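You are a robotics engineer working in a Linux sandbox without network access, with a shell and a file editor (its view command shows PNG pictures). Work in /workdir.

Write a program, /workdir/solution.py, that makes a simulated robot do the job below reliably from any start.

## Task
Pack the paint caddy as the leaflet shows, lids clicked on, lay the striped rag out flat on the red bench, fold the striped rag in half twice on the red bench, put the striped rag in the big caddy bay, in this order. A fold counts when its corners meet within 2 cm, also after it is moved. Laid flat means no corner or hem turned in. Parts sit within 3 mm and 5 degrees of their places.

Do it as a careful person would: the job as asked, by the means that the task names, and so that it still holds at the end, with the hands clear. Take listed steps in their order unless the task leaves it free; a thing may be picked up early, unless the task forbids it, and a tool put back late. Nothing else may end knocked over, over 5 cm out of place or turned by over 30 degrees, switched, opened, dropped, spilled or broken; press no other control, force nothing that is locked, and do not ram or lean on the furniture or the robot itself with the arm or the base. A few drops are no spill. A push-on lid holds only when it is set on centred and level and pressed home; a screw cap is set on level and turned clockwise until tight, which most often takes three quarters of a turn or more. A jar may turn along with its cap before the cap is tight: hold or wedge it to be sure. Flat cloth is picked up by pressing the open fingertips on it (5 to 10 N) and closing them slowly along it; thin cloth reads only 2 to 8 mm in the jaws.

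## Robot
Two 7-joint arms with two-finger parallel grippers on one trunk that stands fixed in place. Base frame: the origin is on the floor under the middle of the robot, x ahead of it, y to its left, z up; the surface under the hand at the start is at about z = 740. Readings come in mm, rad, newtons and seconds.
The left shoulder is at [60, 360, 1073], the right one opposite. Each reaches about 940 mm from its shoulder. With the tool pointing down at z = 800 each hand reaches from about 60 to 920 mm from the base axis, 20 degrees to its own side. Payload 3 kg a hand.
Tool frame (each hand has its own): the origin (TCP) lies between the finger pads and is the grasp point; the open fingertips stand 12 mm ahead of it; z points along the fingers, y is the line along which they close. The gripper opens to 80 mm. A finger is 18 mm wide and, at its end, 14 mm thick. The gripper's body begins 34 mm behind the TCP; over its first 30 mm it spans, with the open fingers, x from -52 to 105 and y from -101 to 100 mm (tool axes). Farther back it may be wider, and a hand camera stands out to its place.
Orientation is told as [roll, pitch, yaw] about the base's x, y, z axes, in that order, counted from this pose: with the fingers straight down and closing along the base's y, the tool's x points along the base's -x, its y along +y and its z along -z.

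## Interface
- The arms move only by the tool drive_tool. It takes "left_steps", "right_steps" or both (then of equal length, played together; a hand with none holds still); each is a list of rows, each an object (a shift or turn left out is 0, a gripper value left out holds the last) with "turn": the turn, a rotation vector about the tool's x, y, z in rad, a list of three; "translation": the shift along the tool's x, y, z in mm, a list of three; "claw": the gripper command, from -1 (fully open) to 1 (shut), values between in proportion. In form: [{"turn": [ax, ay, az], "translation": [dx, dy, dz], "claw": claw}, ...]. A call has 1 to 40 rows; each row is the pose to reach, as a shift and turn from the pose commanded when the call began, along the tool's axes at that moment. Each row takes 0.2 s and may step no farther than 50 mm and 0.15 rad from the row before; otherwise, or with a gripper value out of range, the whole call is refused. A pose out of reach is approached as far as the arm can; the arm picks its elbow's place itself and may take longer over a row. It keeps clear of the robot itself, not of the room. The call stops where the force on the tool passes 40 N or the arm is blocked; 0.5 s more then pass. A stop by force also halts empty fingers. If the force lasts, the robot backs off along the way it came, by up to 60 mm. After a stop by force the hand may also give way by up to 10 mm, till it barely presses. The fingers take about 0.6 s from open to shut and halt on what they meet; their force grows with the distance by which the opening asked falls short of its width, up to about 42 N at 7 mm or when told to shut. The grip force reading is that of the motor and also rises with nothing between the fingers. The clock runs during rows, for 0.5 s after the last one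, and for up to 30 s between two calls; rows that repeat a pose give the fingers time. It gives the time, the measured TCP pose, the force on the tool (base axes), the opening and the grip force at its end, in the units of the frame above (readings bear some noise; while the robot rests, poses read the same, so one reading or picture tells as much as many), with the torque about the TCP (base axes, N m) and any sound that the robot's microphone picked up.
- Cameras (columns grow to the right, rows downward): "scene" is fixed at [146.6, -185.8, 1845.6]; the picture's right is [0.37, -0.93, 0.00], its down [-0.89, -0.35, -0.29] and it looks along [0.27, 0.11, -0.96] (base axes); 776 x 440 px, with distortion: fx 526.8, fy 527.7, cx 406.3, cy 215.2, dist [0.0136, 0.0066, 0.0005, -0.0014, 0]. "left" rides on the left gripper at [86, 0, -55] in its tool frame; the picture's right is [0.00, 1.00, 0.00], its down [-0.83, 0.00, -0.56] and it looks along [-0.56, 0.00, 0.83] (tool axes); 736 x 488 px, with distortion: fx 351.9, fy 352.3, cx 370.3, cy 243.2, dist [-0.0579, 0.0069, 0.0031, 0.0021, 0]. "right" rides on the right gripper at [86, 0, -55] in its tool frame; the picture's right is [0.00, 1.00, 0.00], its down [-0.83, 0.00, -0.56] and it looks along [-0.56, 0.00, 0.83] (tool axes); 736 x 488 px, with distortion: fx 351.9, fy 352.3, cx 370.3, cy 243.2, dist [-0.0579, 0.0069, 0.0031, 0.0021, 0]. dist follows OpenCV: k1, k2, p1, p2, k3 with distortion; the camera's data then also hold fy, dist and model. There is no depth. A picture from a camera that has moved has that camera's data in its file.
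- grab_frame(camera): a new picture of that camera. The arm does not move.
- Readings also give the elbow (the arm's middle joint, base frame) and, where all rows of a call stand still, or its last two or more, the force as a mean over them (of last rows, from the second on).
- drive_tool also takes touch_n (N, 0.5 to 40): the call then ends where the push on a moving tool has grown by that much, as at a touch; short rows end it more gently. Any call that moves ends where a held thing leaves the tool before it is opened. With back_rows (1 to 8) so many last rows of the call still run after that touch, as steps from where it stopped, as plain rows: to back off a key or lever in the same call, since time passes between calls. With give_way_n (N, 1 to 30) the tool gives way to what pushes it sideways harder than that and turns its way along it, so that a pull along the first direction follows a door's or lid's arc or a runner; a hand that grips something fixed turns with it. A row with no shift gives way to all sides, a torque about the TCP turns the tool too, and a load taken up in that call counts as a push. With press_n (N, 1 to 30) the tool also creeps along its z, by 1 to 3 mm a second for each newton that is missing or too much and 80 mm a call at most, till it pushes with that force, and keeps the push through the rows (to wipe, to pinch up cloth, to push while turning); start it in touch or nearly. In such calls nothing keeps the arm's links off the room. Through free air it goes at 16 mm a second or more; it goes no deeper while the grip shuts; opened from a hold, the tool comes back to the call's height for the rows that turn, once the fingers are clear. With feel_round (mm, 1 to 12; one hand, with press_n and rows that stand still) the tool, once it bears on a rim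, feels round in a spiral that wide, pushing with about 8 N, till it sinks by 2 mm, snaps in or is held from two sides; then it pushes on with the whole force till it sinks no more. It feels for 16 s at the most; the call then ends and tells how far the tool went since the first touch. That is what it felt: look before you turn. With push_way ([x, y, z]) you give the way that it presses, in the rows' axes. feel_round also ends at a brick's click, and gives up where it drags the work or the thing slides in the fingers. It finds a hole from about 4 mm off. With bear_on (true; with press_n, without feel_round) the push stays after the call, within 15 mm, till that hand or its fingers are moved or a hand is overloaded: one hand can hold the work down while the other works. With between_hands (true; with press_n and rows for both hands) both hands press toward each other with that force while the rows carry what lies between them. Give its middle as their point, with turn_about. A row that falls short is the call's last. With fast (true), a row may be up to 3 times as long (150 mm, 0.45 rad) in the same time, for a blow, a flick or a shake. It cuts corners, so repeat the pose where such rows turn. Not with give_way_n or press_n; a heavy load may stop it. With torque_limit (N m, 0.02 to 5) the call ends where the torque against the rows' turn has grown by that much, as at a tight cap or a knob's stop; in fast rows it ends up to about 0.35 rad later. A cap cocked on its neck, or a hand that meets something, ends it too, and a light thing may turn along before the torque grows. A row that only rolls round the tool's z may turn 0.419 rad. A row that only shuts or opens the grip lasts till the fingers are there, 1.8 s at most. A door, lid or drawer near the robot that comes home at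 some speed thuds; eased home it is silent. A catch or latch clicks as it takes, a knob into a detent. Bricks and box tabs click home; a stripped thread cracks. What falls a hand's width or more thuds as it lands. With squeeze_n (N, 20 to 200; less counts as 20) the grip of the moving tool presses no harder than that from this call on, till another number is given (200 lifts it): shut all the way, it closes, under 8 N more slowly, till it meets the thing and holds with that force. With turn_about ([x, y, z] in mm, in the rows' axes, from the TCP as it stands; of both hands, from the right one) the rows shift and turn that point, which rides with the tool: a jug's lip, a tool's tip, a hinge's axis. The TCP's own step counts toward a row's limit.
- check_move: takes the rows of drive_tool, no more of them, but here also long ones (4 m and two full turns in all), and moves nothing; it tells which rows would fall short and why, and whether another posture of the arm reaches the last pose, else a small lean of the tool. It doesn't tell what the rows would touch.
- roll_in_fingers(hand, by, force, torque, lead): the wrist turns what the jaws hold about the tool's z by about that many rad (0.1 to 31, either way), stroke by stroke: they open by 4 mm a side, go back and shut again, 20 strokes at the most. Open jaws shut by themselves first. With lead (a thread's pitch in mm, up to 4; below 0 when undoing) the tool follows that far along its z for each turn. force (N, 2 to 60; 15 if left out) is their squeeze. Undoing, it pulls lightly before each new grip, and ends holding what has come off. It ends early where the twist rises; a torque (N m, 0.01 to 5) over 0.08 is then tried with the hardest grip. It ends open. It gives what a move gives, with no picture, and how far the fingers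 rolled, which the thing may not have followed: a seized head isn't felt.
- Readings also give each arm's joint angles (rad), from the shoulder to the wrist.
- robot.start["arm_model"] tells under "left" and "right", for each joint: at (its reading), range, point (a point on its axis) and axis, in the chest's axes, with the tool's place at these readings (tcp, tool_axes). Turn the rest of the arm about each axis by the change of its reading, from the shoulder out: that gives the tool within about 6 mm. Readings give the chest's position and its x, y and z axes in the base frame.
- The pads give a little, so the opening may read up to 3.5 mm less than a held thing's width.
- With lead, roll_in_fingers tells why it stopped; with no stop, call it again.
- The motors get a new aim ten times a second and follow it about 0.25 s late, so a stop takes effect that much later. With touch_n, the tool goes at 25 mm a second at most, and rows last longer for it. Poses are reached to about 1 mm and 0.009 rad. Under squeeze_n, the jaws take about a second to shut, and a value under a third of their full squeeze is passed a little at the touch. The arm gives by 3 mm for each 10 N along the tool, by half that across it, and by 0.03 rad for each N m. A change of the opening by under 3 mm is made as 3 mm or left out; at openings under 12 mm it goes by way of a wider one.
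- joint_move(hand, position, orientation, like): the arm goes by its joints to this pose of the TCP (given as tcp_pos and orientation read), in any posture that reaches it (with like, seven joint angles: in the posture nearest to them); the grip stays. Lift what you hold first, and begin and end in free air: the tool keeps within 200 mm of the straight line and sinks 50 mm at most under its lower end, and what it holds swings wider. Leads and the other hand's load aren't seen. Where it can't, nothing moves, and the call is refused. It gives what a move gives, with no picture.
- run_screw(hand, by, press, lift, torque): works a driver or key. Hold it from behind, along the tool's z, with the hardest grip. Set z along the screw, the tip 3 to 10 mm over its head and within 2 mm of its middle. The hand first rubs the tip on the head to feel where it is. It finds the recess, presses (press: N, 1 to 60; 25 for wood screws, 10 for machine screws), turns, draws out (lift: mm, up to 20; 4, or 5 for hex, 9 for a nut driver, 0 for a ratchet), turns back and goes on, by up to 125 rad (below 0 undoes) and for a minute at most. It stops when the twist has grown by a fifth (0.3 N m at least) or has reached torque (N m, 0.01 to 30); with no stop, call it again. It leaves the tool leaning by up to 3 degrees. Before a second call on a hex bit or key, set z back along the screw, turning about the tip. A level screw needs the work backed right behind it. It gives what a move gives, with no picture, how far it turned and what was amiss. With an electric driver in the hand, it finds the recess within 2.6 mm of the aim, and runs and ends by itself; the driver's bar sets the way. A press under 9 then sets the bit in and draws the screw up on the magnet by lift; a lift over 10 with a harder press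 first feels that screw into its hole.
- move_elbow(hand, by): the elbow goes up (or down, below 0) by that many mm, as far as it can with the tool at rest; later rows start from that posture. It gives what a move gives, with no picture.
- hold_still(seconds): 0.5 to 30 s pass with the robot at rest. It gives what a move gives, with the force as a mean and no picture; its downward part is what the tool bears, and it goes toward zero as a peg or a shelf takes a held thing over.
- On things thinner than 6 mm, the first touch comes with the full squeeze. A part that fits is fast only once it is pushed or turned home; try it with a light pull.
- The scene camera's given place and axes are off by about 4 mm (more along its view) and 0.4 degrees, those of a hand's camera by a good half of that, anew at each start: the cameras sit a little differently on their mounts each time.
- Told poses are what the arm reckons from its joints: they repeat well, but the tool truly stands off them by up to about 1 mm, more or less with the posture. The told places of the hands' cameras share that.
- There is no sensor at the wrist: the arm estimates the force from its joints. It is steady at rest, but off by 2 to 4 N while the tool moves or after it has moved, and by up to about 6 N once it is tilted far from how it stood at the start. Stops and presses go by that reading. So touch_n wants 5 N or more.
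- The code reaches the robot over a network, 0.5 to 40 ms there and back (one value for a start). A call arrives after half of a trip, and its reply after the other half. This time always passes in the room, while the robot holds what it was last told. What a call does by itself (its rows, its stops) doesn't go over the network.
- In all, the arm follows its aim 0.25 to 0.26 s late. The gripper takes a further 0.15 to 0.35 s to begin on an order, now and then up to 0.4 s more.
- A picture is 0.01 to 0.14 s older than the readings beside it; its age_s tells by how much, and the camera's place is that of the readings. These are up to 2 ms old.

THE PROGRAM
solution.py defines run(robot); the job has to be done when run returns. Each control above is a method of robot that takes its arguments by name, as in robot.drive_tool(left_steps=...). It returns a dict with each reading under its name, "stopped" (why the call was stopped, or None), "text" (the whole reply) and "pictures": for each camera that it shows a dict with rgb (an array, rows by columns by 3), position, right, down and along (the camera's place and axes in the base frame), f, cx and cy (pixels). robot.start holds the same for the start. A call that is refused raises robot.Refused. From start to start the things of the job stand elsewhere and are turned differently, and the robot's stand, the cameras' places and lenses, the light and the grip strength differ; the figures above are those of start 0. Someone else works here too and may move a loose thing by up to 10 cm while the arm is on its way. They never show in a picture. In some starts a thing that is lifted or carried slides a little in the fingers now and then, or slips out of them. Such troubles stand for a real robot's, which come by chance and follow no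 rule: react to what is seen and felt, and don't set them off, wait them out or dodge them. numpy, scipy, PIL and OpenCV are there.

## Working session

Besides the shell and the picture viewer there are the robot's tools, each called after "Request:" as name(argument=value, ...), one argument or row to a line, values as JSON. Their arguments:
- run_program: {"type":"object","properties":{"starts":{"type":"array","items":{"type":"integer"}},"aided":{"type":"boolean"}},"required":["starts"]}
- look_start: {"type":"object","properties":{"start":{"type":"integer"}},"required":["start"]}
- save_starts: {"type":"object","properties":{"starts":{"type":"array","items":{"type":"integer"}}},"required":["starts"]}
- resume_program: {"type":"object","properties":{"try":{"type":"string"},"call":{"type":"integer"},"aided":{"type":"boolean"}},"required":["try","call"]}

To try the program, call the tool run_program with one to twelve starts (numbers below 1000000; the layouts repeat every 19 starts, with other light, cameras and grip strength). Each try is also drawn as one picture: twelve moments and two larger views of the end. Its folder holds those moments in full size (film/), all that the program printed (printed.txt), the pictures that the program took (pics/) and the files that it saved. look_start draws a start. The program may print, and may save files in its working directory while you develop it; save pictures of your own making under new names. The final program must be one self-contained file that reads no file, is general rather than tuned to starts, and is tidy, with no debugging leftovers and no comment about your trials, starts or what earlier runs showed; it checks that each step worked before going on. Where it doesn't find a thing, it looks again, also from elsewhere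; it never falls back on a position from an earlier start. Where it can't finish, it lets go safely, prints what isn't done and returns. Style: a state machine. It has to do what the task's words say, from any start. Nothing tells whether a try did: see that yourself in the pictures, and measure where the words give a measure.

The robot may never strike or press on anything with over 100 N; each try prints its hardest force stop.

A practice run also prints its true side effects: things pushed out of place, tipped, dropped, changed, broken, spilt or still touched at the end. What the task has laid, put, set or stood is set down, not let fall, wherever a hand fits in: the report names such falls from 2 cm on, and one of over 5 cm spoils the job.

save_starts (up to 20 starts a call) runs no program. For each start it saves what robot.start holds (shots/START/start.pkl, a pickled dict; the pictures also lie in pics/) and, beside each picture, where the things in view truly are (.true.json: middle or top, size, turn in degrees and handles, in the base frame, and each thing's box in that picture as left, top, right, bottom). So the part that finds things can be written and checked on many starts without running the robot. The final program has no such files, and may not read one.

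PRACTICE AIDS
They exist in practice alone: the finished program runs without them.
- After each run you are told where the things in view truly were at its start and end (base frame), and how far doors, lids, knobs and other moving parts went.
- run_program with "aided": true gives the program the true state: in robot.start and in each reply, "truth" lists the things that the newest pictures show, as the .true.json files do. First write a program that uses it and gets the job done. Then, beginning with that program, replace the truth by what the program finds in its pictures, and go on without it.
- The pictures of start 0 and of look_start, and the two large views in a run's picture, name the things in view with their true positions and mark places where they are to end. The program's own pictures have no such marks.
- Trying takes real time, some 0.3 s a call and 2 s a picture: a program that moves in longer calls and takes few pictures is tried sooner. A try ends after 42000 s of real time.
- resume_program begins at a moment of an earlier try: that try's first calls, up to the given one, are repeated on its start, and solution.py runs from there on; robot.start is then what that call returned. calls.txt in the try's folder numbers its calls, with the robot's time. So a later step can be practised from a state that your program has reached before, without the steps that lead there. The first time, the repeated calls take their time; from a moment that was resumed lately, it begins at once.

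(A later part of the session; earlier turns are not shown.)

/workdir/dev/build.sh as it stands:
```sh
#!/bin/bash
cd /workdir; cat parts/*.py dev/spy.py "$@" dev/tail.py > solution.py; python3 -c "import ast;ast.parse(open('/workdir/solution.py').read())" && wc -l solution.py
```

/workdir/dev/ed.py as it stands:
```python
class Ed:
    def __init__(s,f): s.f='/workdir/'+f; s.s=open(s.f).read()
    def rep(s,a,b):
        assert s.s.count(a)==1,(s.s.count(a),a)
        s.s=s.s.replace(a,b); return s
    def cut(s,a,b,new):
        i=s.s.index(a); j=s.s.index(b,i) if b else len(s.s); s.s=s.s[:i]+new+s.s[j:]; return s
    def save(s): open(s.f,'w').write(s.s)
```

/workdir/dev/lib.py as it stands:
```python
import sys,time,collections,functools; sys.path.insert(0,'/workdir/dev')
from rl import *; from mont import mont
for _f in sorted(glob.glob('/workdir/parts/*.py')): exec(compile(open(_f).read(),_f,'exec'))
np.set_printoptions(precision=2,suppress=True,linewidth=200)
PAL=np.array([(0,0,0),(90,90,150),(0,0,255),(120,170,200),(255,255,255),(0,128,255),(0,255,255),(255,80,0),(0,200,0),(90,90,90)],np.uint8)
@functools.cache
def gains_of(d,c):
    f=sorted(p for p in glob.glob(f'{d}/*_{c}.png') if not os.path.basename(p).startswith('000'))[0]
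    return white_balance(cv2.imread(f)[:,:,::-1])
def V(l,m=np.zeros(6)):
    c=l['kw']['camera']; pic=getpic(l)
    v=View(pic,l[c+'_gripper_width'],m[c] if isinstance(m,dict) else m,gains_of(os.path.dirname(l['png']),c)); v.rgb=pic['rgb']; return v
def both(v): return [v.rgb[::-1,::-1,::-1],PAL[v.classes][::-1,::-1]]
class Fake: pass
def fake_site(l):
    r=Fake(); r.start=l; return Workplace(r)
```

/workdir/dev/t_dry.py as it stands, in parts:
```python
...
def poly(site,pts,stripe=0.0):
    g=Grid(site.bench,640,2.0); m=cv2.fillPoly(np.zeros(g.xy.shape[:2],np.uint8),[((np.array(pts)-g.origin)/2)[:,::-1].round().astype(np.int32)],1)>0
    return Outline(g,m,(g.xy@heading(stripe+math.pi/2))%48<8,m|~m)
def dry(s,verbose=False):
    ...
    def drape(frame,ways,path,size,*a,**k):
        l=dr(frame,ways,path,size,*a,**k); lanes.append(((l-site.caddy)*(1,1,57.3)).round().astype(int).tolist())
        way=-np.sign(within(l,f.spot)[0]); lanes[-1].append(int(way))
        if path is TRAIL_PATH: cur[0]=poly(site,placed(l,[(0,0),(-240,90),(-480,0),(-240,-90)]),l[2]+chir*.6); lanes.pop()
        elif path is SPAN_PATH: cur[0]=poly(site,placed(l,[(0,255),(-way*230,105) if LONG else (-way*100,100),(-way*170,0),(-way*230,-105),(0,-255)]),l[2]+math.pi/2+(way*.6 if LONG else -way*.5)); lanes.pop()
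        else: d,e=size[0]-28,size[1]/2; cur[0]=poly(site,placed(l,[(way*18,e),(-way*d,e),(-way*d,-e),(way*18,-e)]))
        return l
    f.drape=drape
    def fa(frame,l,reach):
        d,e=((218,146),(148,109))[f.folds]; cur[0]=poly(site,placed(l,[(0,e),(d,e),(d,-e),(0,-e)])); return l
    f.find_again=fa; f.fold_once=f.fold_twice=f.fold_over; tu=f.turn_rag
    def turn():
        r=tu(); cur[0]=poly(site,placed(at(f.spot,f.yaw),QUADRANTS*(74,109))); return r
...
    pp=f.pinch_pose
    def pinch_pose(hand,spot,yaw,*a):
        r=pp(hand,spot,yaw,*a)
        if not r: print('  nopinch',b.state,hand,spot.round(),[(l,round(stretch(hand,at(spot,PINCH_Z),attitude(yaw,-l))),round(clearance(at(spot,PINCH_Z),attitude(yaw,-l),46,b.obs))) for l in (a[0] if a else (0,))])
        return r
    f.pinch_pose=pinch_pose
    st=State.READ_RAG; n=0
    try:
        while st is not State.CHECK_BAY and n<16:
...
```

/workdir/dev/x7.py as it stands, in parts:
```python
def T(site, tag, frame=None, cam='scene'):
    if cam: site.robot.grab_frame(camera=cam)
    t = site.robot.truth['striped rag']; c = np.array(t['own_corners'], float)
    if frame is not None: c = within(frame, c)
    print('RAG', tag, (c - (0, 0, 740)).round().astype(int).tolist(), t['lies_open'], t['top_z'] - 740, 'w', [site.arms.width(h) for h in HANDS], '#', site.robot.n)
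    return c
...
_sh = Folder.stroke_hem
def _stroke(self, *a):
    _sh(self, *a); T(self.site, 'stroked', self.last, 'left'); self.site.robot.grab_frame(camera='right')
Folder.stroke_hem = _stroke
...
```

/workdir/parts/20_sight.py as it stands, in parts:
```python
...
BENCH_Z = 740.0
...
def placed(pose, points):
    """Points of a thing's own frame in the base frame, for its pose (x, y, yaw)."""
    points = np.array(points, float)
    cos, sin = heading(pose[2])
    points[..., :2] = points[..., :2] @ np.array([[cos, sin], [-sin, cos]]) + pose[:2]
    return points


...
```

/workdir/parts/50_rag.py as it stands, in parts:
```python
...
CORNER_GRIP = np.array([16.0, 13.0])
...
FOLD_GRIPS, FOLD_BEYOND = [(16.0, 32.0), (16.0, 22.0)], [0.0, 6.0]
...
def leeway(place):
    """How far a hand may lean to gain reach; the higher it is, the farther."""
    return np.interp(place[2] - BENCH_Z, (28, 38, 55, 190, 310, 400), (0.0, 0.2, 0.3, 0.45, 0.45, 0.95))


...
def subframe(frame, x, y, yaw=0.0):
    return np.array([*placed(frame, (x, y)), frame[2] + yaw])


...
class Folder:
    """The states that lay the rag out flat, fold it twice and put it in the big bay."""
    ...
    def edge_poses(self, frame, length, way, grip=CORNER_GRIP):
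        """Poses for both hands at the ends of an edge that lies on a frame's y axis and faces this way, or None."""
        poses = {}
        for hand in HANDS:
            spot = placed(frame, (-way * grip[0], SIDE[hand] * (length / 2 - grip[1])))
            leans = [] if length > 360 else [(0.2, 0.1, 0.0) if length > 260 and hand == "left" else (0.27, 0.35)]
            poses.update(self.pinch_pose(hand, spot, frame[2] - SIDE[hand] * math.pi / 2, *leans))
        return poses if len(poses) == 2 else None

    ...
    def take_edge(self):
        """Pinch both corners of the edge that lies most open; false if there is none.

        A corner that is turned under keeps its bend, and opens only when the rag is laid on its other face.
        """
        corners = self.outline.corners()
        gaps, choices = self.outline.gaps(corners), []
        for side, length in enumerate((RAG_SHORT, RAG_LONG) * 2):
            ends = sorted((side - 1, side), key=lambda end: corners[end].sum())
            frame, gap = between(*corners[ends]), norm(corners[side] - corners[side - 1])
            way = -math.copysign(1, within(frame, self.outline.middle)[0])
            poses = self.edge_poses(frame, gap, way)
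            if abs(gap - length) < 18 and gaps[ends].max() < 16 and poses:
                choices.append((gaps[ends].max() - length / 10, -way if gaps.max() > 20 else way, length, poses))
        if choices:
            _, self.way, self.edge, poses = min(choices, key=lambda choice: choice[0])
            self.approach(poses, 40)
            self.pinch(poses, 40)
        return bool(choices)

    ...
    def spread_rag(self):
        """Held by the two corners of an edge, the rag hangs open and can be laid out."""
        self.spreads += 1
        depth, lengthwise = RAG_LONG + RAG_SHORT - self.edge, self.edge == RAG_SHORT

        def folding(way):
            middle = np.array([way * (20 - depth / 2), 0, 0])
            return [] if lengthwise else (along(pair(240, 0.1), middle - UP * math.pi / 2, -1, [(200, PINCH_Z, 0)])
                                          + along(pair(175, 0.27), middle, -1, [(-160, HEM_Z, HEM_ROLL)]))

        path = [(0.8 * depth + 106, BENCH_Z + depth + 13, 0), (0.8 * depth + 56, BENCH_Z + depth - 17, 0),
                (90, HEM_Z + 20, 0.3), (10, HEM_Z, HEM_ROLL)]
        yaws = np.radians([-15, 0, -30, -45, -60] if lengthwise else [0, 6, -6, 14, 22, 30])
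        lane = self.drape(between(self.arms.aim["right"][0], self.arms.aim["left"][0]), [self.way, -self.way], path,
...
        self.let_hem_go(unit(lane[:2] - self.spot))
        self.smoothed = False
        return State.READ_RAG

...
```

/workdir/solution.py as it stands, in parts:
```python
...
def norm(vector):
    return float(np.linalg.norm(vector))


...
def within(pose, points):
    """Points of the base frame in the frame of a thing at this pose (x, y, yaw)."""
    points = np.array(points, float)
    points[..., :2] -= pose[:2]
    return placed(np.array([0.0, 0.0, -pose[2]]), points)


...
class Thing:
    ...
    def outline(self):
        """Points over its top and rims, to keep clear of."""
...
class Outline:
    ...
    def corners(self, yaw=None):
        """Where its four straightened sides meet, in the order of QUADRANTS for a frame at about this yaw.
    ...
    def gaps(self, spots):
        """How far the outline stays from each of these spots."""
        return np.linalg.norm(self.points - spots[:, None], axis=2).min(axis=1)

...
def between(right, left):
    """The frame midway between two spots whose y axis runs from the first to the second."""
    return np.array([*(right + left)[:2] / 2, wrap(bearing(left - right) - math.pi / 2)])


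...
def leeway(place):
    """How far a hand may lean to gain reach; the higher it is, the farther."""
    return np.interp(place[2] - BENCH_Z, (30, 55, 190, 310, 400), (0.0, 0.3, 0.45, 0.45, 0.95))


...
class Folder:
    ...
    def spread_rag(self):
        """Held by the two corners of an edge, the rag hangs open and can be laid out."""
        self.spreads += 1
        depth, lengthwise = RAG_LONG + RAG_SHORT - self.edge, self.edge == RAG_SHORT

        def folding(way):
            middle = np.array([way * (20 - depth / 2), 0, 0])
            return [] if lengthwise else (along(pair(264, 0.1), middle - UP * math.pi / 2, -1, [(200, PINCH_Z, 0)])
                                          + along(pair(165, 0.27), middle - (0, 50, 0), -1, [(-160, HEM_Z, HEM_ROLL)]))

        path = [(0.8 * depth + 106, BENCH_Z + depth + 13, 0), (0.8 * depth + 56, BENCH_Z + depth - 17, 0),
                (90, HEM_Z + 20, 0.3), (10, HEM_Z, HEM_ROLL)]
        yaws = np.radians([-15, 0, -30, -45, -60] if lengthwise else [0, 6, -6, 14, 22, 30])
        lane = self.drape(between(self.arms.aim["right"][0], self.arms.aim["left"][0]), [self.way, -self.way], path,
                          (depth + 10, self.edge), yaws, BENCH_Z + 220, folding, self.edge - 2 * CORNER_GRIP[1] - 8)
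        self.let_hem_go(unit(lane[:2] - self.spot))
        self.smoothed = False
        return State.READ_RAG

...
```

```bash
cd /workdir; python3 - <<'E'
import sys; sys.path.insert(0,'dev')
from ed import Ed
e=Ed('parts/50_rag.py')
e.rep("(30, 55, 190, 310, 400), (0.0, 0.3, 0.45, 0.45, 0.95)","(28, 38, 55, 190, 310, 400), (0.0, 0.2, 0.3, 0.45, 0.45, 0.95)")
e.rep("(depth + 10, self.edge), yaws, BENCH_Z + 220, folding, self.edge - 2 * CORNER_GRIP[1] - 8)","(depth + 10, self.edge + 90), yaws, BENCH_Z + 220, folding, self.edge - 34)")
e.save()
e=Ed('dev/t_dry.py')
e.rep("    f.turn_rag=turn\n","""    f.turn_rag=turn; sh=f.stroke_hem
    def stroke(l,g,i,onward):
        sh(l,g,i,onward); d,e=((218,146),(148,109))[f.folds-1]; cur[0]=poly(site,placed(subframe(l,-onward,0),[(0,e),(d,e),(d,-e),(0,-e)])); lanes[-1].append(round(onward))
    f.stroke_hem=stroke
""")
e.save()
E
cd dev; (K="((1,1),)" python3 t_dry.py 0 2 6 7 8 2>&1 | cut -c1-260) & (cd /workdir/dev; K="((1,1),)" python3 t_dry.py 13 17 18 5 10 2>&1 | cut -c1-260); wait
```

```text
  nopinch READ_RAG right [434. 495.] [(0.27, 839, 465), (0.35, 836, 465)]
  nopinch READ_RAG left [265. 373.] [(0, 159, 403)]
  nopinch READ_RAG right [434. 485.] [(0.27, 830, 455), (0.35, 827, 457)]
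  nopinch READ_RAG right [434. 495.] [(0.27, 839, 465), (0.35, 836, 465)]
1 0 [570. -75.] 16 276 [[255,575,-6,1],[245,545,0,1],[255,565,-6,1],[245,545,0,1],[255,575,-6,1],[245,545,0,1]] SPREAD_/r/hit=24 READ_RA/r/hit=2
  nopinch READ_RAG left [673. 527.] [(0.2, 595, 431), (0.1, 575, 431), (0.0, 557, 431)]
  nopinch READ_RAG right [404. 555.] [(0.27, 885, 440), (0.35, 883, 441)]
  nopinch READ_RAG left [740.  73.] [(0, 659, -3)]
  nopinch READ_RAG right [737.  70.] [(0, 722, -9)]
  nopinch READ_RAG right [440. 517.] [(0, 875, 356)]
  nopinch READ_RAG left [673. 527.] [(0.2, 595, 431), (0.1, 575, 431), (0.0, 557, 431)]
  nopinch READ_RAG right [404. 555.] [(0.27, 885, 440), (0.35, 883, 441)]
  nopinch READ_RAG left [740.  73.] [(0, 659, -3)]
  nopinch READ_RAG right [737.  70.] [(0, 722, -9)]
  nopinch READ_RAG right [440. 517.] [(0, 875, 356)]
1 2 [620.  25.] 16 284 [[175,535,-6,1],[-65,595,-15,-1],[175,535,-6,1],[-65,595,-15,-1],[175,535,-6,1]] SPREAD_/r/hit=1
  nopinch READ_RAG right [414. 535.] [(0.27, 869, 439), (0.35, 867, 440)]
  nopinch READ_RAG left [770.  23.] [(0, 707, -27)]
  nopinch READ_RAG left [858. 365.] [(0, 718, 304)]
  nopinch READ_RAG right [767.  20.] [(0, 723, -27)]
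  nopinch READ_RAG right [470. 467.] [(0, 842, 332)]
  nopinch READ_RAG right [414. 535.] [(0.27, 869, 439), (0.35, 867, 440)]
  nopinch READ_RAG left [770.  23.] [(0, 707, -27)]
  nopinch READ_RAG left [858. 365.] [(0, 718, 304)]
  nopinch READ_RAG right [767.  20.] [(0, 723, -27)]
  nopinch READ_RAG right [470. 467.] [(0, 842, 332)]
1 6 [670.  75.] 16 285 [[135,465,-6,1],[-85,495,-15,-1],[135,465,-6,1],[-85,495,-15,-1],[135,465,-6,1]] SPREAD_/r/hit=3
  nopinch READ_RAG right [454. 455.] [(0.27, 809, 333), (0.35, 806, 346)]
  nopinch READ_RAG left [670. -59.] [(0.2, 696, -4), (0.1, 678, -4), (0.0, 660, -4)]
  nopinch READ_RAG right [454. 455.] [(0.27, 809, 333), (0.35, 806, 346)]
  nopinch READ_RAG left [670. -59.] [(0.2, 696, -4), (0.1, 678, -4), (0.0, 660, -4)]
  nopinch READ_RAG right [454. 455.] [(0.27, 809, 333), (0.35, 806, 346)]
  nopinch READ_RAG left [670. -59.] [(0.2, 696, -4), (0.1, 678, -4), (0.0, 660, -4)]
1 7 [720.  25.] 16 293 [[125,435,-6,1],[125,435,-6,1],[125,435,-6,1],[125,435,-6,1]] 
  nopinch READ_RAG right [490. 509.] [(0.27, 873, 342), (0.35, 869, 355)]
  nopinch READ_RAG left [706.  -5.] [(0.2, 699, -8), (0.1, 680, -8), (0.0, 662, -6)]
  nopinch READ_RAG right [490. 509.] [(0.27, 873, 342), (0.35, 869, 355)]
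  nopinch READ_RAG left [706.  -5.] [(0.2, 699, -8), (0.1, 680, -8), (0.0, 662, -6)]
  nopinch READ_RAG right [490. 509.] [(0.27, 873, 342), (0.35, 869, 355)]
  nopinch READ_RAG left [706.  -5.] [(0.2, 699, -8), (0.1, 680, -8), (0.0, 662, -6)]
1 8 [770.  75.] 16 291 [[-145,465,-6,-1],[-145,465,-6,-1],[-145,465,-6,-1],[-145,465,-6,-1]] 
  nopinch READ_RAG right [470. 529.] [(0.27, 883, 437), (0.35, 880, 437)]
  nopinch READ_RAG left [686.  15.] [(0.2, 673, 0), (0.1, 653, 0), (0.0, 635, 0)]
  nopinch READ_RAG right [470. 529.] [(0.27, 883, 437), (0.35, 880, 437)]
  nopinch READ_RAG left [686.  15.] [(0.2, 673, 0), (0.1, 653, 0), (0.0, 635, 0)]
  nopinch READ_RAG right [470. 529.] [(0.27, 883, 437), (0.35, 880, 437)]
  nopinch READ_RAG left [686.  15.] [(0.2, 673, 0), (0.1, 653, 0), (0.0, 635, 0)]
1 13 [720.  75.] 16 289 [[-115,485,-6,-1],[-115,485,-6,-1],[-115,485,-6,-1],[-115,485,-6,-1]] 
  nopinch READ_RAG right [398. 400.] [(0.27, 734, 340), (0.35, 730, 340)]
  nopinch READ_RAG left [666. -90.] [(0.2, 708, -5), (0.1, 691, -5), (0.0, 675, -4)]
  nopinch READ_RAG right [398. 400.] [(0.27, 734, 340), (0.35, 730, 340)]
  nopinch READ_RAG left [666. -90.] [(0.2, 708, -5), (0.1, 691, -5), (0.0, 675, -4)]
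  nopinch READ_RAG right [398. 400.] [(0.27, 734, 340), (0.35, 730, 340)]
  nopinch READ_RAG left [666. -90.] [(0.2, 708, -5), (0.1, 691, -5), (0.0, 675, -4)]
1 17 [720. -25.] 16 291 [[95,455,0,1],[95,455,0,1],[95,455,0,1],[95,455,0,1]] SPREAD_/r/hit=1
  nopinch READ_RAG right [404. 545.] [(0.27, 876, 446), (0.35, 873, 446)]
  nopinch READ_RAG right [737.  70.] [(0, 722, 4)]
  nopinch READ_RAG right [440. 517.] [(0, 875, 372)]
  nopinch READ_RAG left [673. 527.] [(0.2, 595, 445), (0.1, 575, 445), (0.0, 557, 445)]
  nopinch READ_RAG right [404. 555.] [(0.27, 885, 454), (0.35, 883, 456)]
  nopinch READ_RAG right [404. 545.] [(0.27, 876, 446), (0.35, 873, 446)]
1 18 [620. -25.] 16 278 [[175,575,-6,1],[-65,645,-15,-1],[175,585,-6,1],[-65,645,-15,-1],[175,575,-6,1],[-65,645,-15,-1]] 
  nopinch READ_RAG right [408. 400.] [(0.27, 737, 347), (0.35, 733, 360)]
  nopinch READ_RAG left [676. -90.] [(0.2, 716, -5), (0.1, 699, -5), (0.0, 683, -4)]
  nopinch READ_RAG right [408. 400.] [(0.27, 737, 347), (0.35, 733, 360)]
  nopinch READ_RAG left [676. -90.] [(0.2, 716, -5), (0.1, 699, -5), (0.0, 683, -4)]
  nopinch READ_RAG right [408. 400.] [(0.27, 737, 347), (0.35, 733, 360)]
  nopinch READ_RAG left [676. -90.] [(0.2, 716, -5), (0.1, 699, -5), (0.0, 683, -4)]
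1 5 [720. -25.] 16 290 [[105,455,0,1],[105,455,0,1],[105,455,0,1],[105,455,0,1]] 
  nopinch READ_RAG right [434. 485.] [(0.27, 830, 473), (0.35, 827, 473)]
  nopinch READ_RAG right [440. 517.] [(0, 875, 443)]
  nopinch READ_RAG right [434. 485.] [(0.27, 830, 473), (0.35, 827, 473)]
  nopinch READ_RAG right [434. 485.] [(0.27, 830, 473), (0.35, 827, 473)]
1 10 [620. -25.] 16 279 [[205,515,-6,1],[-65,645,-15,-1],[205,515,-6,1],[-65,645,-15,-1],[205,515,-6,1],[-65,645,-15,-1]] SPREAD_/r/hit=5
```

```bash
cd /workdir; sed -i 's|d,e=size\[0\]-28,size\[1\]/2|d,e=size[0]-28,f.edge/2|' dev/t_dry.py
cd dev; (K="((1,1),)" python3 t_dry.py 0 2 6 7 8 2>&1 | cut -c1-200 | uniq | head -20) & (cd /workdir/dev; K="((1,1),)" python3 t_dry.py 13 17 18 5 10 2>&1 | cut -c1-200 | head -20); wait
```

```text
1 0 [570. -75.] 13 188 [[255,575,-6,1,0,0]] FOLD_TW/l/near=6
1 2 [620.  25.] 13 188 [[175,535,-6,1,0,0]] SPREAD_/r/hit=1 FOLD_TW/l/near=9
1 6 [670.  75.] 13 190 [[135,465,-6,1,68,0]] SPREAD_/r/hit=3
1 7 [720.  25.] 13 187 [[125,435,-6,1,0,0]] 
1 8 [770.  75.] 13 191 [[-145,465,-6,-1,76,0]] 
1 13 [720.  75.] 13 190 [[-115,485,-6,-1,66,0]] 
1 17 [720. -25.] 13 187 [[95,455,0,1,0,0]] SPREAD_/r/hit=1 FOLD_TW/l/near=17
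1 18 [620. -25.] 13 189 [[175,575,-6,1,0,0]] 
1 5 [720. -25.] 13 187 [[105,455,0,1,0,0]] FOLD_TW/l/near=2
1 10 [620. -25.] 13 188 [[205,515,-6,1,0,0]] SPREAD_/r/hit=5 FOLD_TW/l/near=4
```

```bash
cd /workdir; python3 - <<'E'
import sys; sys.path.insert(0,'dev')
from ed import Ed
e=Ed('parts/50_rag.py')
e.cut('''            frame, gap = between(*corners[ends])''','''        if choices:
            _, self.way''','''            right, left = corners[ends]
            insets = 1.4 * gaps[ends] * (gaps[ends] > 16)
            frame = subframe(between(right, left), 0, (insets[0] - insets[1]) / 2)
            way, flip = -math.copysign(1, within(frame, self.outline.middle)[0]), gaps.max() > 20
            poses = self.edge_poses(frame, norm(left - right) - insets.sum(), way)
            if abs(norm(left - right) - length) < 18 and insets.sum() < length / 6 and poses:
                choices.append((gaps[ends].max() - length - 30 * way * flip, -way if flip else way, length, poses))
''')
e.rep("leans = [] if length > 360 else","leans = [] if length > 340 else")
e.save()
E
cat > dev/v031.py <<'E'

_ne3 = Folder.is_neat
Folder.is_neat = lambda self: _ne3(self) or self.folds > 0
CAP = 4500
_ep = Folder.edge_poses
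def variant(robot):
    v = {0: 0, 2: 1, 3: 2, 6: 0, 7: 1, 8: 2, 10: 0, 12: 1, 13: 1, 16: 0, 17: 1, 18: 2}.get(robot.layout, 1)
    print('RAG variant', robot.layout, v)
    FOLD_GRIPS[:] = [(16.0, (29., 29., 38.)[v]), (16.0, 20.0)]
    if v == 0:
        Folder.edge_poses = lambda self, frame, length, way, grip=CORNER_GRIP: _ep(self, subframe(frame, 0, 9 * (grip[1] == 29)), length, way, grip)
E
python3 - <<'E'
import sys; sys.path.insert(0,'/workdir/dev')
from ed import Ed
e=Ed('dev/x7.py')
e.rep("def _stroke(self, *a):\n    _sh(self, *a); T(self.site, 'stroked', self.last, 'left'); self.site.robot.grab_frame(camera='right')","def _stroke(self, *a):\n    _sh(self, *a); T(self.site, 'stroked', subframe(self.last, -a[-1], 0), 'left'); self.site.robot.grab_frame(camera='right'); self.last = None")
e.save()
E
dev/build.sh dev/e6.py dev/x7.py dev/v031.py; python3 -m pyflakes solution.py 2>/dev/null | head; cd dev; K="((1,1),)" python3 t_dry.py 3
```

```text
2516 solution.py
1 3 [670. -75.] 13 188 [[155,515,-6,1,0,0]] FOLD_TW/l/near=0
```

Request:
run_program(
  starts=[57,59,60,63,64,53,67,69,70,54,74,75],
  aided=true,
)

```text
start 57: the program ran to its end; ended at 743 s after 494 calls; force stops 1, the hardest at 40 N; side effects: none; picture: runs/031_start57/film.png
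truly, at the start (base frame, mm): green sample pot middle [530.0, 365.0, 771.0], turned 177.0 degrees; blue sample pot middle [410.0, 213.0, 771.0], turned 136.0 degrees; yellow sample pot middle [537.0, 227.0, 771.0], turned -88.0 degrees; orange sample pot middle [442.0, 364.0, 771.0], turned -26.0 degrees; sash brush middle [500.0, -127.0, 748.0], turned 77.0 degrees; green pot lid middle [286.0, 137.0, 747.0], turned -69.0 degrees; blue pot lid middle [383.0, -31.0, 747.0], turned -178.0 degrees; yellow pot lid middle [326.0, 266.0, 747.0], turned -95.0 degrees; orange pot lid middle [244.0, -14.0, 747.0], turned 51.0 degrees; striped rag middle [531.0, 46.0, 756.0], its own corners [[411.0, 56.0, 741.0], [493.0, 109.0, 742.0], [686.0, 87.0, 741.0], [578.0, -31.0, 777.0]], 23% lying open; red bench top [570.0, -75.0, 740.0], turned -90.0 degrees; big caddy bay top [415.0, -281.0, 746.0], turned -90.0 degrees; leaflet middle [774.0, -325.0, 873.0], turned -88.0 degrees; paint caddy middle [415.0, -350.0, 758.0], turned -90.0 degrees
truly, at the end (base frame, mm): green sample pot middle [313.0, -425.0, 777.0], turned 50.0 degrees; blue sample pot middle [380.0, -424.0, 777.0], turned 136.0 degrees; yellow sample pot middle [449.0, -424.0, 777.0], turned -87.0 degrees; orange sample pot middle [516.0, -425.0, 777.0], turned -27.0 degrees; sash brush middle [414.0, -488.0, 768.0], turned -90.0 degrees; green pot lid middle [313.0, -425.0, 806.0], turned -69.0 degrees; blue pot lid middle [380.0, -424.0, 806.0], turned 126.0 degrees; yellow pot lid middle [449.0, -424.0, 806.0], turned -127.0 degrees; orange pot lid middle [516.0, -425.0, 806.0], turned 50.0 degrees; striped rag middle [417.0, -279.0, 751.0], its own corners [[513.0, -198.0, 747.0], [525.0, -231.0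, 755.0], [516.0, -199.0, 751.0], [522.0, -213.0, 751.0]], 26% lying open; red bench top [570.0, -75.0, 740.0], turned -90.0 degrees; big caddy bay top [415.0, -280.0, 746.0], turned -90.0 degrees; paint caddy middle [415.0, -349.0, 758.0], turned -90.0 degrees; leaflet middle [774.0, -325.0, 873.0], turned -88.0 degrees

start 59: the program ran to its end; ended at 589 s after 405 calls; force stops 0; side effects: none; picture: runs/031_start59/film.png
truly, at the start (base frame, mm): green sample pot middle [553.0, 485.0, 771.0], turned -116.0 degrees; blue sample pot middle [442.0, 314.0, 771.0], turned 169.0 degrees; yellow sample pot middle [570.0, 288.0, 771.0], turned -168.0 degrees; orange sample pot middle [464.0, 459.0, 771.0], turned -19.0 degrees; sash brush middle [495.0, 10.0, 748.0], turned -112.0 degrees; green pot lid middle [351.0, 315.0, 747.0], turned 71.0 degrees; blue pot lid middle [330.0, 97.0, 747.0], turned 6.0 degrees; yellow pot lid middle [344.0, 529.0, 747.0], turned 48.0 degrees; orange pot lid middle [370.0, 209.0, 747.0], turned -10.0 degrees; striped rag middle [627.0, 158.0, 759.0], its own corners [[521.0, 162.0, 741.0], [625.0, 206.0, 741.0], [793.0, 192.0, 741.0], [614.0, 206.0, 794.0]], 23% lying open; red bench top [620.0, 25.0, 740.0], turned -90.0 degrees; big caddy bay top [465.0, -181.0, 746.0], turned -90.0 degrees; paint caddy middle [465.0, -250.0, 758.0], turned -90.0 degrees; leaflet middle [796.0, -240.0, 873.0], turned -98.0 degrees
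truly, at the end (base frame, mm): green sample pot middle [363.0, -323.0, 777.0], turned -117.0 degrees; blue sample pot middle [430.0, -321.0, 777.0], turned 168.0 degrees; yellow sample pot middle [499.0, -323.0, 777.0], turned -168.0 degrees; orange sample pot middle [568.0, -324.0, 777.0], turned -19.0 degrees; sash brush middle [464.0, -387.0, 768.0], turned -91.0 degrees; green pot lid middle [363.0, -323.0, 806.0], turned 70.0 degrees; blue pot lid middle [430.0, -321.0, 806.0], turned 5.0 degrees; yellow pot lid middle [499.0, -323.0, 806.0], turned 48.0 degrees; orange pot lid middle [568.0, -324.0, 806.0], turned -10.0 degrees; striped rag middle [470.0, -182.0, 750.0], its own corners [[575.0, -106.0, 747.0], [574.0, -119.0, 749.0], [572.0, -114.0, 747.0], [570.0, -118.0, 754.0]], 25% lying open; red bench top [620.0, 25.0, 740.0], turned -90.0 degrees; big caddy bay top [466.0, -179.0, 746.0], turned -90.0 degrees; paint caddy middle [465.0, -248.0, 758.0], turned -90.0 degrees; leaflet middle [796.0, -240.0, 873.0], turned -98.0 degrees

start 60: the program ran to its end; ended at 697 s after 468 calls; force stops 0; side effects: pc rag is still touched; picture: runs/031_start60/film.png
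truly, at the start (base frame, mm): green sample pot middle [781.0, 149.0, 771.0], turned 31.0 degrees; blue sample pot middle [662.0, 273.0, 771.0], turned 81.0 degrees; yellow sample pot middle [461.0, 351.0, 771.0], turned 9.0 degrees; orange sample pot middle [683.0, 396.0, 771.0], turned 23.0 degrees; sash brush middle [480.0, -120.0, 748.0], turned -95.0 degrees; green pot lid middle [471.0, 227.0, 747.0], turned -72.0 degrees; blue pot lid middle [413.0, 7.0, 747.0], turned 142.0 degrees; yellow pot lid middle [370.0, 367.0, 747.0], turned -109.0 degrees; orange pot lid middle [376.0, 132.0, 747.0], turned -89.0 degrees; striped rag middle [654.0, 35.0, 754.0], its own corners [[534.0, 38.0, 741.0], [630.0, 97.0, 741.0], [784.0, 93.0, 741.0], [808.0, -45.0, 745.0]], 28% lying open; red bench top [670.0, -75.0, 740.0], turned -90.0 degrees; big caddy bay top [515.0, -281.0, 746.0], turned -90.0 degrees; paint caddy middle [515.0, -350.0, 758.0], turned -90.0 degrees; leaflet middle [845.0, -354.0, 873.0], turned -98.0 degrees
truly, at the end (base frame, mm): green sample pot middle [413.0, -424.0, 777.0], turned 32.0 degrees; blue sample pot middle [480.0, -423.0, 777.0], turned 79.0 degrees; yellow sample pot middle [550.0, -424.0, 777.0], turned 9.0 degrees; orange sample pot middle [618.0, -425.0, 777.0], turned 22.0 degrees; sash brush middle [514.0, -487.0, 768.0], turned -90.0 degrees; green pot lid middle [413.0, -424.0, 806.0], turned -72.0 degrees; blue pot lid middle [480.0, -423.0, 806.0], turned 142.0 degrees; yellow pot lid middle [550.0, -424.0, 806.0], turned -109.0 degrees; orange pot lid middle [618.0, -425.0, 806.0], turned -89.0 degrees; striped rag middle [602.0, 201.0, 747.0], its own corners [[664.0, 432.0, 743.0], [491.0, 311.0, 741.0],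 [656.0, -25.0, 741.0], [465.0, 64.0, 744.0]], 49% lying open; red bench top [670.0, -75.0, 740.0], turned -90.0 degrees; big caddy bay top [515.0, -280.0, 746.0], turned -90.0 degrees; leaflet middle [845.0, -354.0, 873.0], turned -98.0 degrees; paint caddy middle [515.0, -349.0, 758.0], turned -90.0 degrees

start 63: the program ran to its end; ended at 855 s after 559 calls; force stops 0; side effects: none; picture: runs/031_start63/film.png
truly, at the start (base frame, mm): green sample pot middle [560.0, 497.0, 771.0], turned -17.0 degrees; blue sample pot middle [488.0, 310.0, 771.0], turned 176.0 degrees; yellow sample pot middle [393.0, 546.0, 771.0], turned 97.0 degrees; orange sample pot middle [431.0, 393.0, 771.0], turned 54.0 degrees; sash brush middle [586.0, 66.0, 748.0], turned 97.0 degrees; green pot lid middle [649.0, 396.0, 747.0], turned 71.0 degrees; blue pot lid middle [378.0, 99.0, 747.0], turned -68.0 degrees; yellow pot lid middle [523.0, 396.0, 747.0], turned -10.0 degrees; orange pot lid middle [427.0, 216.0, 747.0], turned -110.0 degrees; striped rag middle [631.0, 196.0, 756.0], its own corners [[511.0, 206.0, 741.0], [593.0, 259.0, 742.0], [786.0, 237.0, 741.0], [678.0, 119.0, 777.0]], 23% lying open; red bench top [670.0, 75.0, 740.0], turned -90.0 degrees; big caddy bay top [515.0, -131.0, 746.0], turned -90.0 degrees; paint caddy middle [515.0, -200.0, 758.0], turned -90.0 degrees
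truly, at the end (base frame, mm): green sample pot middle [412.0, -273.0, 777.0], turned -16.0 degrees; blue sample pot middle [482.0, -273.0, 777.0], turned 176.0 degrees; yellow sample pot middle [550.0, -274.0, 777.0], turned 76.0 degrees; orange sample pot middle [618.0, -274.0, 777.0], turned 16.0 degrees; sash brush middle [516.0, -338.0, 768.0], turned -90.0 degrees; green pot lid middle [412.0, -273.0, 806.0], turned 74.0 degrees; blue pot lid middle [482.0, -273.0, 806.0], turned -73.0 degrees; yellow pot lid middle [550.0, -274.0, 806.0], turned -9.0 degrees; orange pot lid middle [618.0, -274.0, 806.0], turned -110.0 degrees; striped rag middle [614.0, 246.0, 742.0], its own corners [[853.0, 346.0, 741.0], [790.0, 62.0, 744.0], [423.0, 134.0, 754.0], [479.0, 413.0, 743.0]], 93% lying open; red bench top [670.0, 75.0, 740.0], turned -90.0 degrees; big caddy bay top [515.0, -130.0, 746.0], turned -90.0 degrees; paint caddy middle [515.0, -199.0, 758.0], turned -90.0 degrees; leaflet middle [803.0, -259.0, 873.0], turned -82.0 degrees

start 64: the program ran to its end; ended at 767 s after 510 calls; force stops 0; side effects: pc rag is still touched; picture: runs/031_start64/film.png
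truly, at the start (base frame, mm): green sample pot middle [508.0, 518.0, 771.0], turned 143.0 degrees; blue sample pot middle [616.0, 440.0, 771.0], turned 124.0 degrees; yellow sample pot middle [719.0, 365.0, 771.0], turned -20.0 degrees; orange sample pot middle [662.0, 254.0, 771.0], turned -140.0 degrees; sash brush middle [563.0, 48.0, 748.0], turned -96.0 degrees; green pot lid middle [397.0, 218.0, 747.0], turned 58.0 degrees; blue pot lid middle [437.0, 344.0, 747.0], turned 112.0 degrees; yellow pot lid middle [532.0, 331.0, 747.0], turned 39.0 degrees; orange pot lid middle [502.0, 224.0, 747.0], turned -139.0 degrees; striped rag middle [688.0, 162.0, 758.0], its own corners [[598.0, 166.0, 741.0], [647.0, 205.0, 741.0], [833.0, 207.0, 741.0], [650.0, 70.0, 741.0]], 26% lying open; red bench top [720.0, 25.0, 740.0], turned -90.0 degrees; big caddy bay top [565.0, -181.0, 746.0], turned -90.0 degrees; paint caddy middle [565.0, -250.0, 758.0], turned -90.0 degrees; leaflet middle [907.0, -219.0, 873.0], turned -102.0 degrees
truly, at the end (base frame, mm): green sample pot middle [463.0, -323.0, 777.0], turned 143.0 degrees; blue sample pot middle [532.0, -322.0, 777.0], turned 123.0 degrees; yellow sample pot middle [599.0, -324.0, 777.0], turned -20.0 degrees; striped rag middle [492.0, 224.0, 758.0], its own corners [[576.0, 223.0, 760.0], [515.0, 188.0, 741.0], [513.0, 145.0, 743.0], [462.0, 184.0, 741.0]], 18% lying open; red bench top [720.0, 25.0, 740.0], turned -90.0 degrees

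start 53: the program ran to its end; ended at 774 s after 510 calls; force stops 0; side effects: none; picture: runs/031_start53/film.png
truly, at the start (base frame, mm): green sample pot middle [600.0, 513.0, 771.0], turned 169.0 degrees; blue sample pot middle [857.0, 444.0, 771.0], turned 175.0 degrees; yellow sample pot middle [487.0, 220.0, 771.0], turned 29.0 degrees; orange sample pot middle [804.0, 340.0, 771.0], turned -88.0 degrees; sash brush middle [544.0, 30.0, 748.0], turned -99.0 degrees; green pot lid middle [640.0, 424.0, 747.0], turned 7.0 degrees; blue pot lid middle [528.0, 128.0, 747.0], turned -65.0 degrees; yellow pot lid middle [469.0, 567.0, 747.0], turned 144.0 degrees; orange pot lid middle [542.0, 321.0, 747.0], turned -140.0 degrees; striped rag middle [731.0, 196.0, 756.0], its own corners [[611.0, 206.0, 741.0], [693.0, 259.0, 742.0], [886.0, 237.0, 741.0], [778.0, 119.0, 777.0]], 23% lying open; red bench top [770.0, 75.0, 740.0], turned -90.0 degrees; big caddy bay top [615.0, -131.0, 746.0], turned -90.0 degrees; paint caddy middle [615.0, -200.0, 758.0], turned -90.0 degrees; leaflet middle [935.0, -250.0, 873.0], turned -86.0 degrees
truly, at the end (base frame, mm): green sample pot middle [513.0, -274.0, 777.0], turned 168.0 degrees; blue sample pot middle [581.0, -274.0, 777.0], turned 173.0 degrees; yellow sample pot middle [650.0, -275.0, 777.0], turned 16.0 degrees; orange sample pot middle [718.0, -274.0, 777.0], turned -88.0 degrees; sash brush middle [616.0, -338.0, 768.0], turned -90.0 degrees; green pot lid middle [513.0, -274.0, 806.0], turned 7.0 degrees; blue pot lid middle [581.0, -274.0, 806.0], turned -68.0 degrees; yellow pot lid middle [650.0, -275.0, 806.0], turned 144.0 degrees; orange pot lid middle [718.0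, -274.0, 806.0], turned -139.0 degrees; striped rag middle [606.0, 193.0, 745.0], its own corners [[704.0, 280.0, 743.0], [581.0, 84.0, 741.0], [700.0, 290.0, 756.0], [714.0, 278.0, 754.0]], 28% lying open; red bench top [770.0, 75.0, 740.0], turned -90.0 degrees; big caddy bay top [615.0, -131.0, 746.0], turned -90.0 degrees; paint caddy middle [615.0, -200.0, 758.0], turned -90.0 degrees

start 67: the program ran to its end; ended at 839 s after 508 calls; force stops 0; side effects: none; picture: runs/031_start67/film.png
truly, at the start (base frame, mm): green sample pot middle [347.0, 362.0, 771.0], turned -130.0 degrees; blue sample pot middle [376.0, 481.0, 771.0], turned 117.0 degrees; yellow sample pot middle [636.0, 238.0, 771.0], turned 118.0 degrees; orange sample pot middle [482.0, 472.0, 771.0], turned 11.0 degrees; sash brush middle [406.0, -22.0, 748.0], turned 115.0 degrees; green pot lid middle [337.0, 269.0, 747.0], turned -8.0 degrees; blue pot lid middle [379.0, 97.0, 747.0], turned 55.0 degrees; yellow pot lid middle [503.0, 225.0, 747.0], turned 122.0 degrees; orange pot lid middle [356.0, 186.0, 747.0], turned -83.0 degrees; striped rag middle [581.0, 96.0, 756.0], its own corners [[461.0, 106.0, 741.0], [542.0, 159.0, 742.0], [736.0, 137.0, 741.0], [628.0, 19.0, 777.0]], 23% lying open; red bench top [620.0, -25.0, 740.0], turned -90.0 degrees; big caddy bay top [465.0, -231.0, 746.0], turned -90.0 degrees; paint caddy middle [465.0, -300.0, 758.0], turned -90.0 degrees; leaflet middle [755.0, -344.0, 873.0], turned -90.0 degrees
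truly, at the end (base frame, mm): green sample pot middle [362.0, -374.0, 777.0], turned -131.0 degrees; blue sample pot middle [431.0, -373.0, 777.0], turned 120.0 degrees; yellow sample pot middle [499.0, -374.0, 777.0], turned 119.0 degrees; orange sample pot middle [568.0, -374.0, 777.0], turned 12.0 degrees; sash brush middle [467.0, -439.0, 768.0], turned -90.0 degrees; green pot lid middle [362.0, -374.0, 806.0], turned 36.0 degrees; blue pot lid middle [431.0, -373.0, 806.0], turned 80.0 degrees; yellow pot lid middle [499.0, -374.0, 806.0], turned 178.0 degrees; orange pot lid middle [568.0, -374.0, 806.0], turned -82.0 degrees; striped rag middle [475.0, 211.0, 749.0], its own corners [[466.0, 392.0, 741.0], [669.0, 225.0, 748.0], [396.0, 168.0, 751.0], [414.0, 92.0, 746.0]], 42% lying open; red bench top [620.0, -25.0, 740.0], turned -90.0 degrees; big caddy bay top [465.0, -230.0, 746.0], turned -90.0 degrees; leaflet middle [755.0, -344.0, 873.0], turned -90.0 degrees; paint caddy middle [465.0, -299.0, 758.0], turned -90.0 degrees

start 69: the program ran to its end; ended at 839 s after 525 calls; force stops 0; side effects: none; picture: runs/031_start69/film.png
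truly, at the start (base frame, mm): green sample pot middle [500.0, 158.0, 771.0], turned -104.0 degrees; blue sample pot middle [618.0, 233.0, 771.0], turned 66.0 degrees; yellow sample pot middle [598.0, 116.0, 771.0], turned -61.0 degrees; orange sample pot middle [497.0, 266.0, 771.0], turned -168.0 degrees; sash brush middle [562.0, -145.0, 748.0], turned -86.0 degrees; green pot lid middle [463.0, 66.0, 747.0], turned -178.0 degrees; blue pot lid middle [382.0, -3.0, 747.0], turned -178.0 degrees; yellow pot lid middle [382.0, 168.0, 747.0], turned -109.0 degrees; orange pot lid middle [391.0, 294.0, 747.0], turned -88.0 degrees; striped rag middle [616.0, -42.0, 755.0], its own corners [[494.0, -19.0, 741.0], [579.0, 28.0, 741.0], [743.0, 23.0, 741.0], [742.0, -171.0, 741.0]], 29% lying open; red bench top [670.0, -125.0, 740.0], turned -90.0 degrees; big caddy bay top [515.0, -331.0, 746.0], turned -90.0 degrees; paint caddy middle [515.0, -400.0, 758.0], turned -90.0 degrees; leaflet middle [852.0, -313.0, 873.0], turned -94.0 degrees
truly, at the end (base frame, mm): green sample pot middle [413.0, -472.0, 777.0], turned -104.0 degrees; orange sample pot middle [617.0, -473.0, 777.0], turned -169.0 degrees; sash brush middle [515.0, -538.0, 768.0], turned -90.0 degrees; green pot lid middle [413.0, -472.0, 806.0], turned -156.0 degrees; blue pot lid middle [481.0, -472.0, 806.0], turned -178.0 degrees; yellow pot lid middle [550.0, -473.0, 806.0], turned -108.0 degrees; orange pot lid middle [617.0, -473.0, 806.0], turned -88.0 degrees; striped rag middle [510.0, -8.0, 745.0], its own corners [[621.0, 63.0, 741.0], [470.0, -119.0, 741.0], [615.0, 86.0, 741.0], [627.0, 41.0, 748.0]], 30% lying open; red bench top [670.0, -125.0, 740.0], turned -90.0 degrees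; big caddy bay top [516.0, -329.0, 746.0], turned -90.0 degrees; paint caddy middle [515.0, -398.0, 758.0], turned -90.0 degrees; leaflet middle [852.0, -313.0, 873.0], turned -94.0 degrees

start 70: the program ran to its end; ended at 755 s after 471 calls; force stops 0; side effects: none; picture: runs/031_start70/film.png
truly, at the start (base frame, mm): green sample pot middle [775.0, 391.0, 771.0], turned 17.0 degrees; blue sample pot middle [520.0, 524.0, 771.0], turned 135.0 degrees; yellow sample pot middle [657.0, 419.0, 771.0], turned -13.0 degrees; orange sample pot middle [700.0, 303.0, 771.0], turned 152.0 degrees; sash brush middle [585.0, 47.0, 748.0], turned -76.0 degrees; green pot lid middle [552.0, 333.0, 747.0], turned -31.0 degrees; blue pot lid middle [496.0, 207.0, 747.0], turned 54.0 degrees; yellow pot lid middle [434.0, 363.0, 747.0], turned 84.0 degrees; orange pot lid middle [407.0, 240.0, 747.0], turned -81.0 degrees; striped rag middle [669.0, 177.0, 761.0], its own corners [[555.0, 180.0, 741.0], [632.0, 237.0, 741.0], [818.0, 232.0, 741.0], [674.0, 68.0, 755.0]], 24% lying open; red bench top [720.0, 75.0, 740.0], turned -90.0 degrees; big caddy bay top [565.0, -131.0, 746.0], turned -90.0 degrees; paint caddy middle [565.0, -200.0, 758.0], turned -90.0 degrees
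truly, at the end (base frame, mm): green sample pot middle [464.0, -275.0, 777.0], turned 16.0 degrees; blue sample pot middle [531.0, -273.0, 777.0], turned 135.0 degrees; yellow sample pot middle [600.0, -274.0, 777.0], turned -13.0 degrees; orange sample pot middle [668.0, -274.0, 777.0], turned 152.0 degrees; sash brush middle [565.0, -338.0, 768.0], turned -90.0 degrees; green pot lid middle [464.0, -275.0, 806.0], turned -31.0 degrees; blue pot lid middle [531.0, -273.0, 806.0], turned 54.0 degrees; yellow pot lid middle [600.0, -274.0, 806.0], turned 80.0 degrees; orange pot lid middle [668.0, -274.0, 806.0], turned -80.0 degrees; striped rag middle [570.0, 458.0, 754.0], its own corners [[535.0, 445.0, 742.0], [659.0, 385.0, 741.0], [602.0, 299.0, 744.0], [551.0, 448.0, 741.0]], 28% lying open; red bench top [720.0, 75.0, 740.0], turned -90.0 degrees; big caddy bay top [565.0, -130.0, 746.0], turned -90.0 degrees

start 54: the program ran to its end; ended at 887 s after 580 calls; force stops 0; side effects: none; picture: runs/031_start54/film.png
truly, at the start (base frame, mm): green sample pot middle [728.0, 128.0, 771.0], turned 36.0 degrees; blue sample pot middle [487.0, 106.0, 771.0], turned -89.0 degrees; yellow sample pot middle [514.0, 263.0, 771.0], turned -94.0 degrees; orange sample pot middle [611.0, 190.0, 771.0], turned 124.0 degrees; sash brush middle [615.0, -186.0, 748.0], turned -84.0 degrees; green pot lid middle [428.0, 211.0, 747.0], turned -63.0 degrees; blue pot lid middle [530.0, -100.0, 747.0], turned 18.0 degrees; yellow pot lid middle [624.0, 292.0, 747.0], turned 100.0 degrees; orange pot lid middle [432.0, -90.0, 747.0], turned 167.0 degrees; striped rag middle [699.0, 21.0, 758.0], its own corners [[577.0, 34.0, 741.0], [664.0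, 85.0, 741.0], [828.0, 89.0, 741.0], [697.0, 5.0, 786.0]], 22% lying open; red bench top [720.0, -125.0, 740.0], turned -90.0 degrees; big caddy bay top [565.0, -331.0, 746.0], turned -90.0 degrees; paint caddy middle [565.0, -400.0, 758.0], turned -90.0 degrees
truly, at the end (base frame, mm): green sample pot middle [463.0, -472.0, 777.0], turned 35.0 degrees; blue sample pot middle [531.0, -472.0, 777.0], turned -88.0 degrees; yellow sample pot middle [600.0, -473.0, 777.0], turned -95.0 degrees; orange sample pot middle [667.0, -473.0, 777.0], turned 124.0 degrees; sash brush middle [565.0, -537.0, 768.0], turned -90.0 degrees; green pot lid middle [463.0, -472.0, 806.0], turned -64.0 degrees; blue pot lid middle [531.0, -472.0, 806.0], turned 56.0 degrees; yellow pot lid middle [600.0, -473.0, 806.0], turned 101.0 degrees; orange pot lid middle [667.0, -473.0, 806.0], turned 166.0 degrees; striped rag middle [564.0, -10.0, 745.0], its own corners [[682.0, 70.0, 741.0], [682.0, 38.0, 743.0], [678.0, 59.0, 741.0], [519.0, -120.0, 741.0]], 30% lying open; red bench top [720.0, -125.0, 740.0], turned -90.0 degrees; big caddy bay top [565.0, -329.0, 746.0], turned -90.0 degrees; paint caddy middle [565.0, -398.0, 758.0], turned -90.0 degrees; leaflet middle [885.0, -395.0, 873.0], turned -99.0 degrees

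start 74: the program ran to its end; ended at 1185 s after 669 calls; force stops 7, the hardest at 65 N; side effects: none; picture: runs/031_start74/film.png
truly, at the start (base frame, mm): green sample pot middle [748.0, 242.0, 771.0], turned 158.0 degrees; blue sample pot middle [475.0, 402.0, 771.0], turned 145.0 degrees; yellow sample pot middle [527.0, 277.0, 771.0], turned 54.0 degrees; orange sample pot middle [660.0, 217.0, 771.0], turned 18.0 degrees; sash brush middle [602.0, -63.0, 748.0], turned -92.0 degrees; green pot lid middle [400.0, 292.0, 747.0], turned -88.0 degrees; blue pot lid middle [457.0, 79.0, 747.0], turned 70.0 degrees; yellow pot lid middle [645.0, 404.0, 747.0], turned 23.0 degrees; orange pot lid middle [478.0, 188.0, 747.0], turned 1.0 degrees; striped rag middle [679.0, 84.0, 759.0], its own corners [[565.0, 83.0, 741.0], [657.0, 145.0, 743.0], [843.0, 122.0, 741.0], [709.0, -20.0, 741.0]], 26% lying open; red bench top [720.0, -25.0, 740.0], turned -90.0 degrees; big caddy bay top [565.0, -231.0, 746.0], turned -90.0 degrees; leaflet middle [867.0, -251.0, 873.0], turned -87.0 degrees; paint caddy middle [565.0, -300.0, 758.0], turned -90.0 degrees
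truly, at the end (base frame, mm): green sample pot middle [462.0, -374.0, 777.0], turned 159.0 degrees; blue sample pot middle [530.0, -373.0, 777.0], turned 146.0 degrees; yellow sample pot middle [600.0, -374.0, 777.0], turned 125.0 degrees; orange sample pot middle [668.0, -375.0, 777.0], turned 7.0 degrees; sash brush middle [566.0, -438.0, 768.0], turned -89.0 degrees; green pot lid middle [462.0, -374.0, 806.0], turned -86.0 degrees; blue pot lid middle [530.0, -373.0, 806.0], turned 70.0 degrees; yellow pot lid middle [600.0, -374.0, 806.0], turned 23.0 degrees; orange pot lid middle [668.0, -375.0, 806.0], turned 2.0 degrees; striped rag middle [525.0, 272.0, 746.0], its own corners [[442.0, 29.0, 741.0], [575.0, 232.0, 741.0], [673.0, 461.0, 741.0], [473.0, 432.0, 741.0]], 42% lying open; red bench top [720.0, -25.0, 740.0], turned -90.0 degrees; big caddy bay top [565.0, -230.0, 746.0], turned -90.0 degrees; paint caddy middle [565.0, -299.0, 758.0], turned -90.0 degrees; leaflet middle [867.0, -251.0, 873.0], turned -87.0 degrees

start 75: the program ran to its end; ended at 696 s after 420 calls; force stops 0; side effects: pc rag is still touched; picture: runs/031_start75/film.png
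truly, at the start (base frame, mm): green sample pot middle [717.0, 268.0, 771.0], turned -178.0 degrees; blue sample pot middle [455.0, 239.0, 771.0], turned -104.0 degrees; yellow sample pot middle [545.0, 361.0, 771.0], turned 13.0 degrees; orange sample pot middle [616.0, 250.0, 771.0], turned 42.0 degrees; sash brush middle [475.0, -72.0, 748.0], turned 98.0 degrees; green pot lid middle [362.0, 312.0, 747.0], turned -120.0 degrees; blue pot lid middle [414.0, 14.0, 747.0], turned -178.0 degrees; yellow pot lid middle [354.0, 456.0, 747.0], turned 116.0 degrees; orange pot lid middle [359.0, 151.0, 747.0], turned 138.0 degrees; striped rag middle [632.0, 85.0, 763.0], its own corners [[515.0, 104.0, 741.0], [597.0, 143.0, 741.0], [760.0, 134.0, 741.0], [642.0, 3.0, 741.0]], 21% lying open; red bench top [620.0, -25.0, 740.0], turned -90.0 degrees; big caddy bay top [465.0, -231.0, 746.0], turned -90.0 degrees; leaflet middle [808.0, -256.0, 873.0], turned -97.0 degrees; paint caddy middle [465.0, -300.0, 758.0], turned -90.0 degrees
truly, at the end (base frame, mm): green sample pot middle [362.0, -373.0, 777.0], turned -178.0 degrees; blue sample pot middle [430.0, -373.0, 777.0], turned -104.0 degrees; green pot lid middle [362.0, -373.0, 806.0], turned -121.0 degrees; blue pot lid middle [430.0, -373.0, 806.0], turned -178.0 degrees; orange pot lid middle [568.0, -373.0, 806.0], turned 138.0 degrees; striped rag middle [474.0, 286.0, 756.0], its own corners [[470.0, 494.0, 792.0], [505.0, 287.0, 741.0], [541.0, 95.0, 744.0], [437.0, 207.0, 741.0]], 29% lying open; red bench top [620.0, -25.0, 740.0], turned -90.0 degrees; big caddy bay top [465.0, -230.0, 746.0], turned -90.0 degrees
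```

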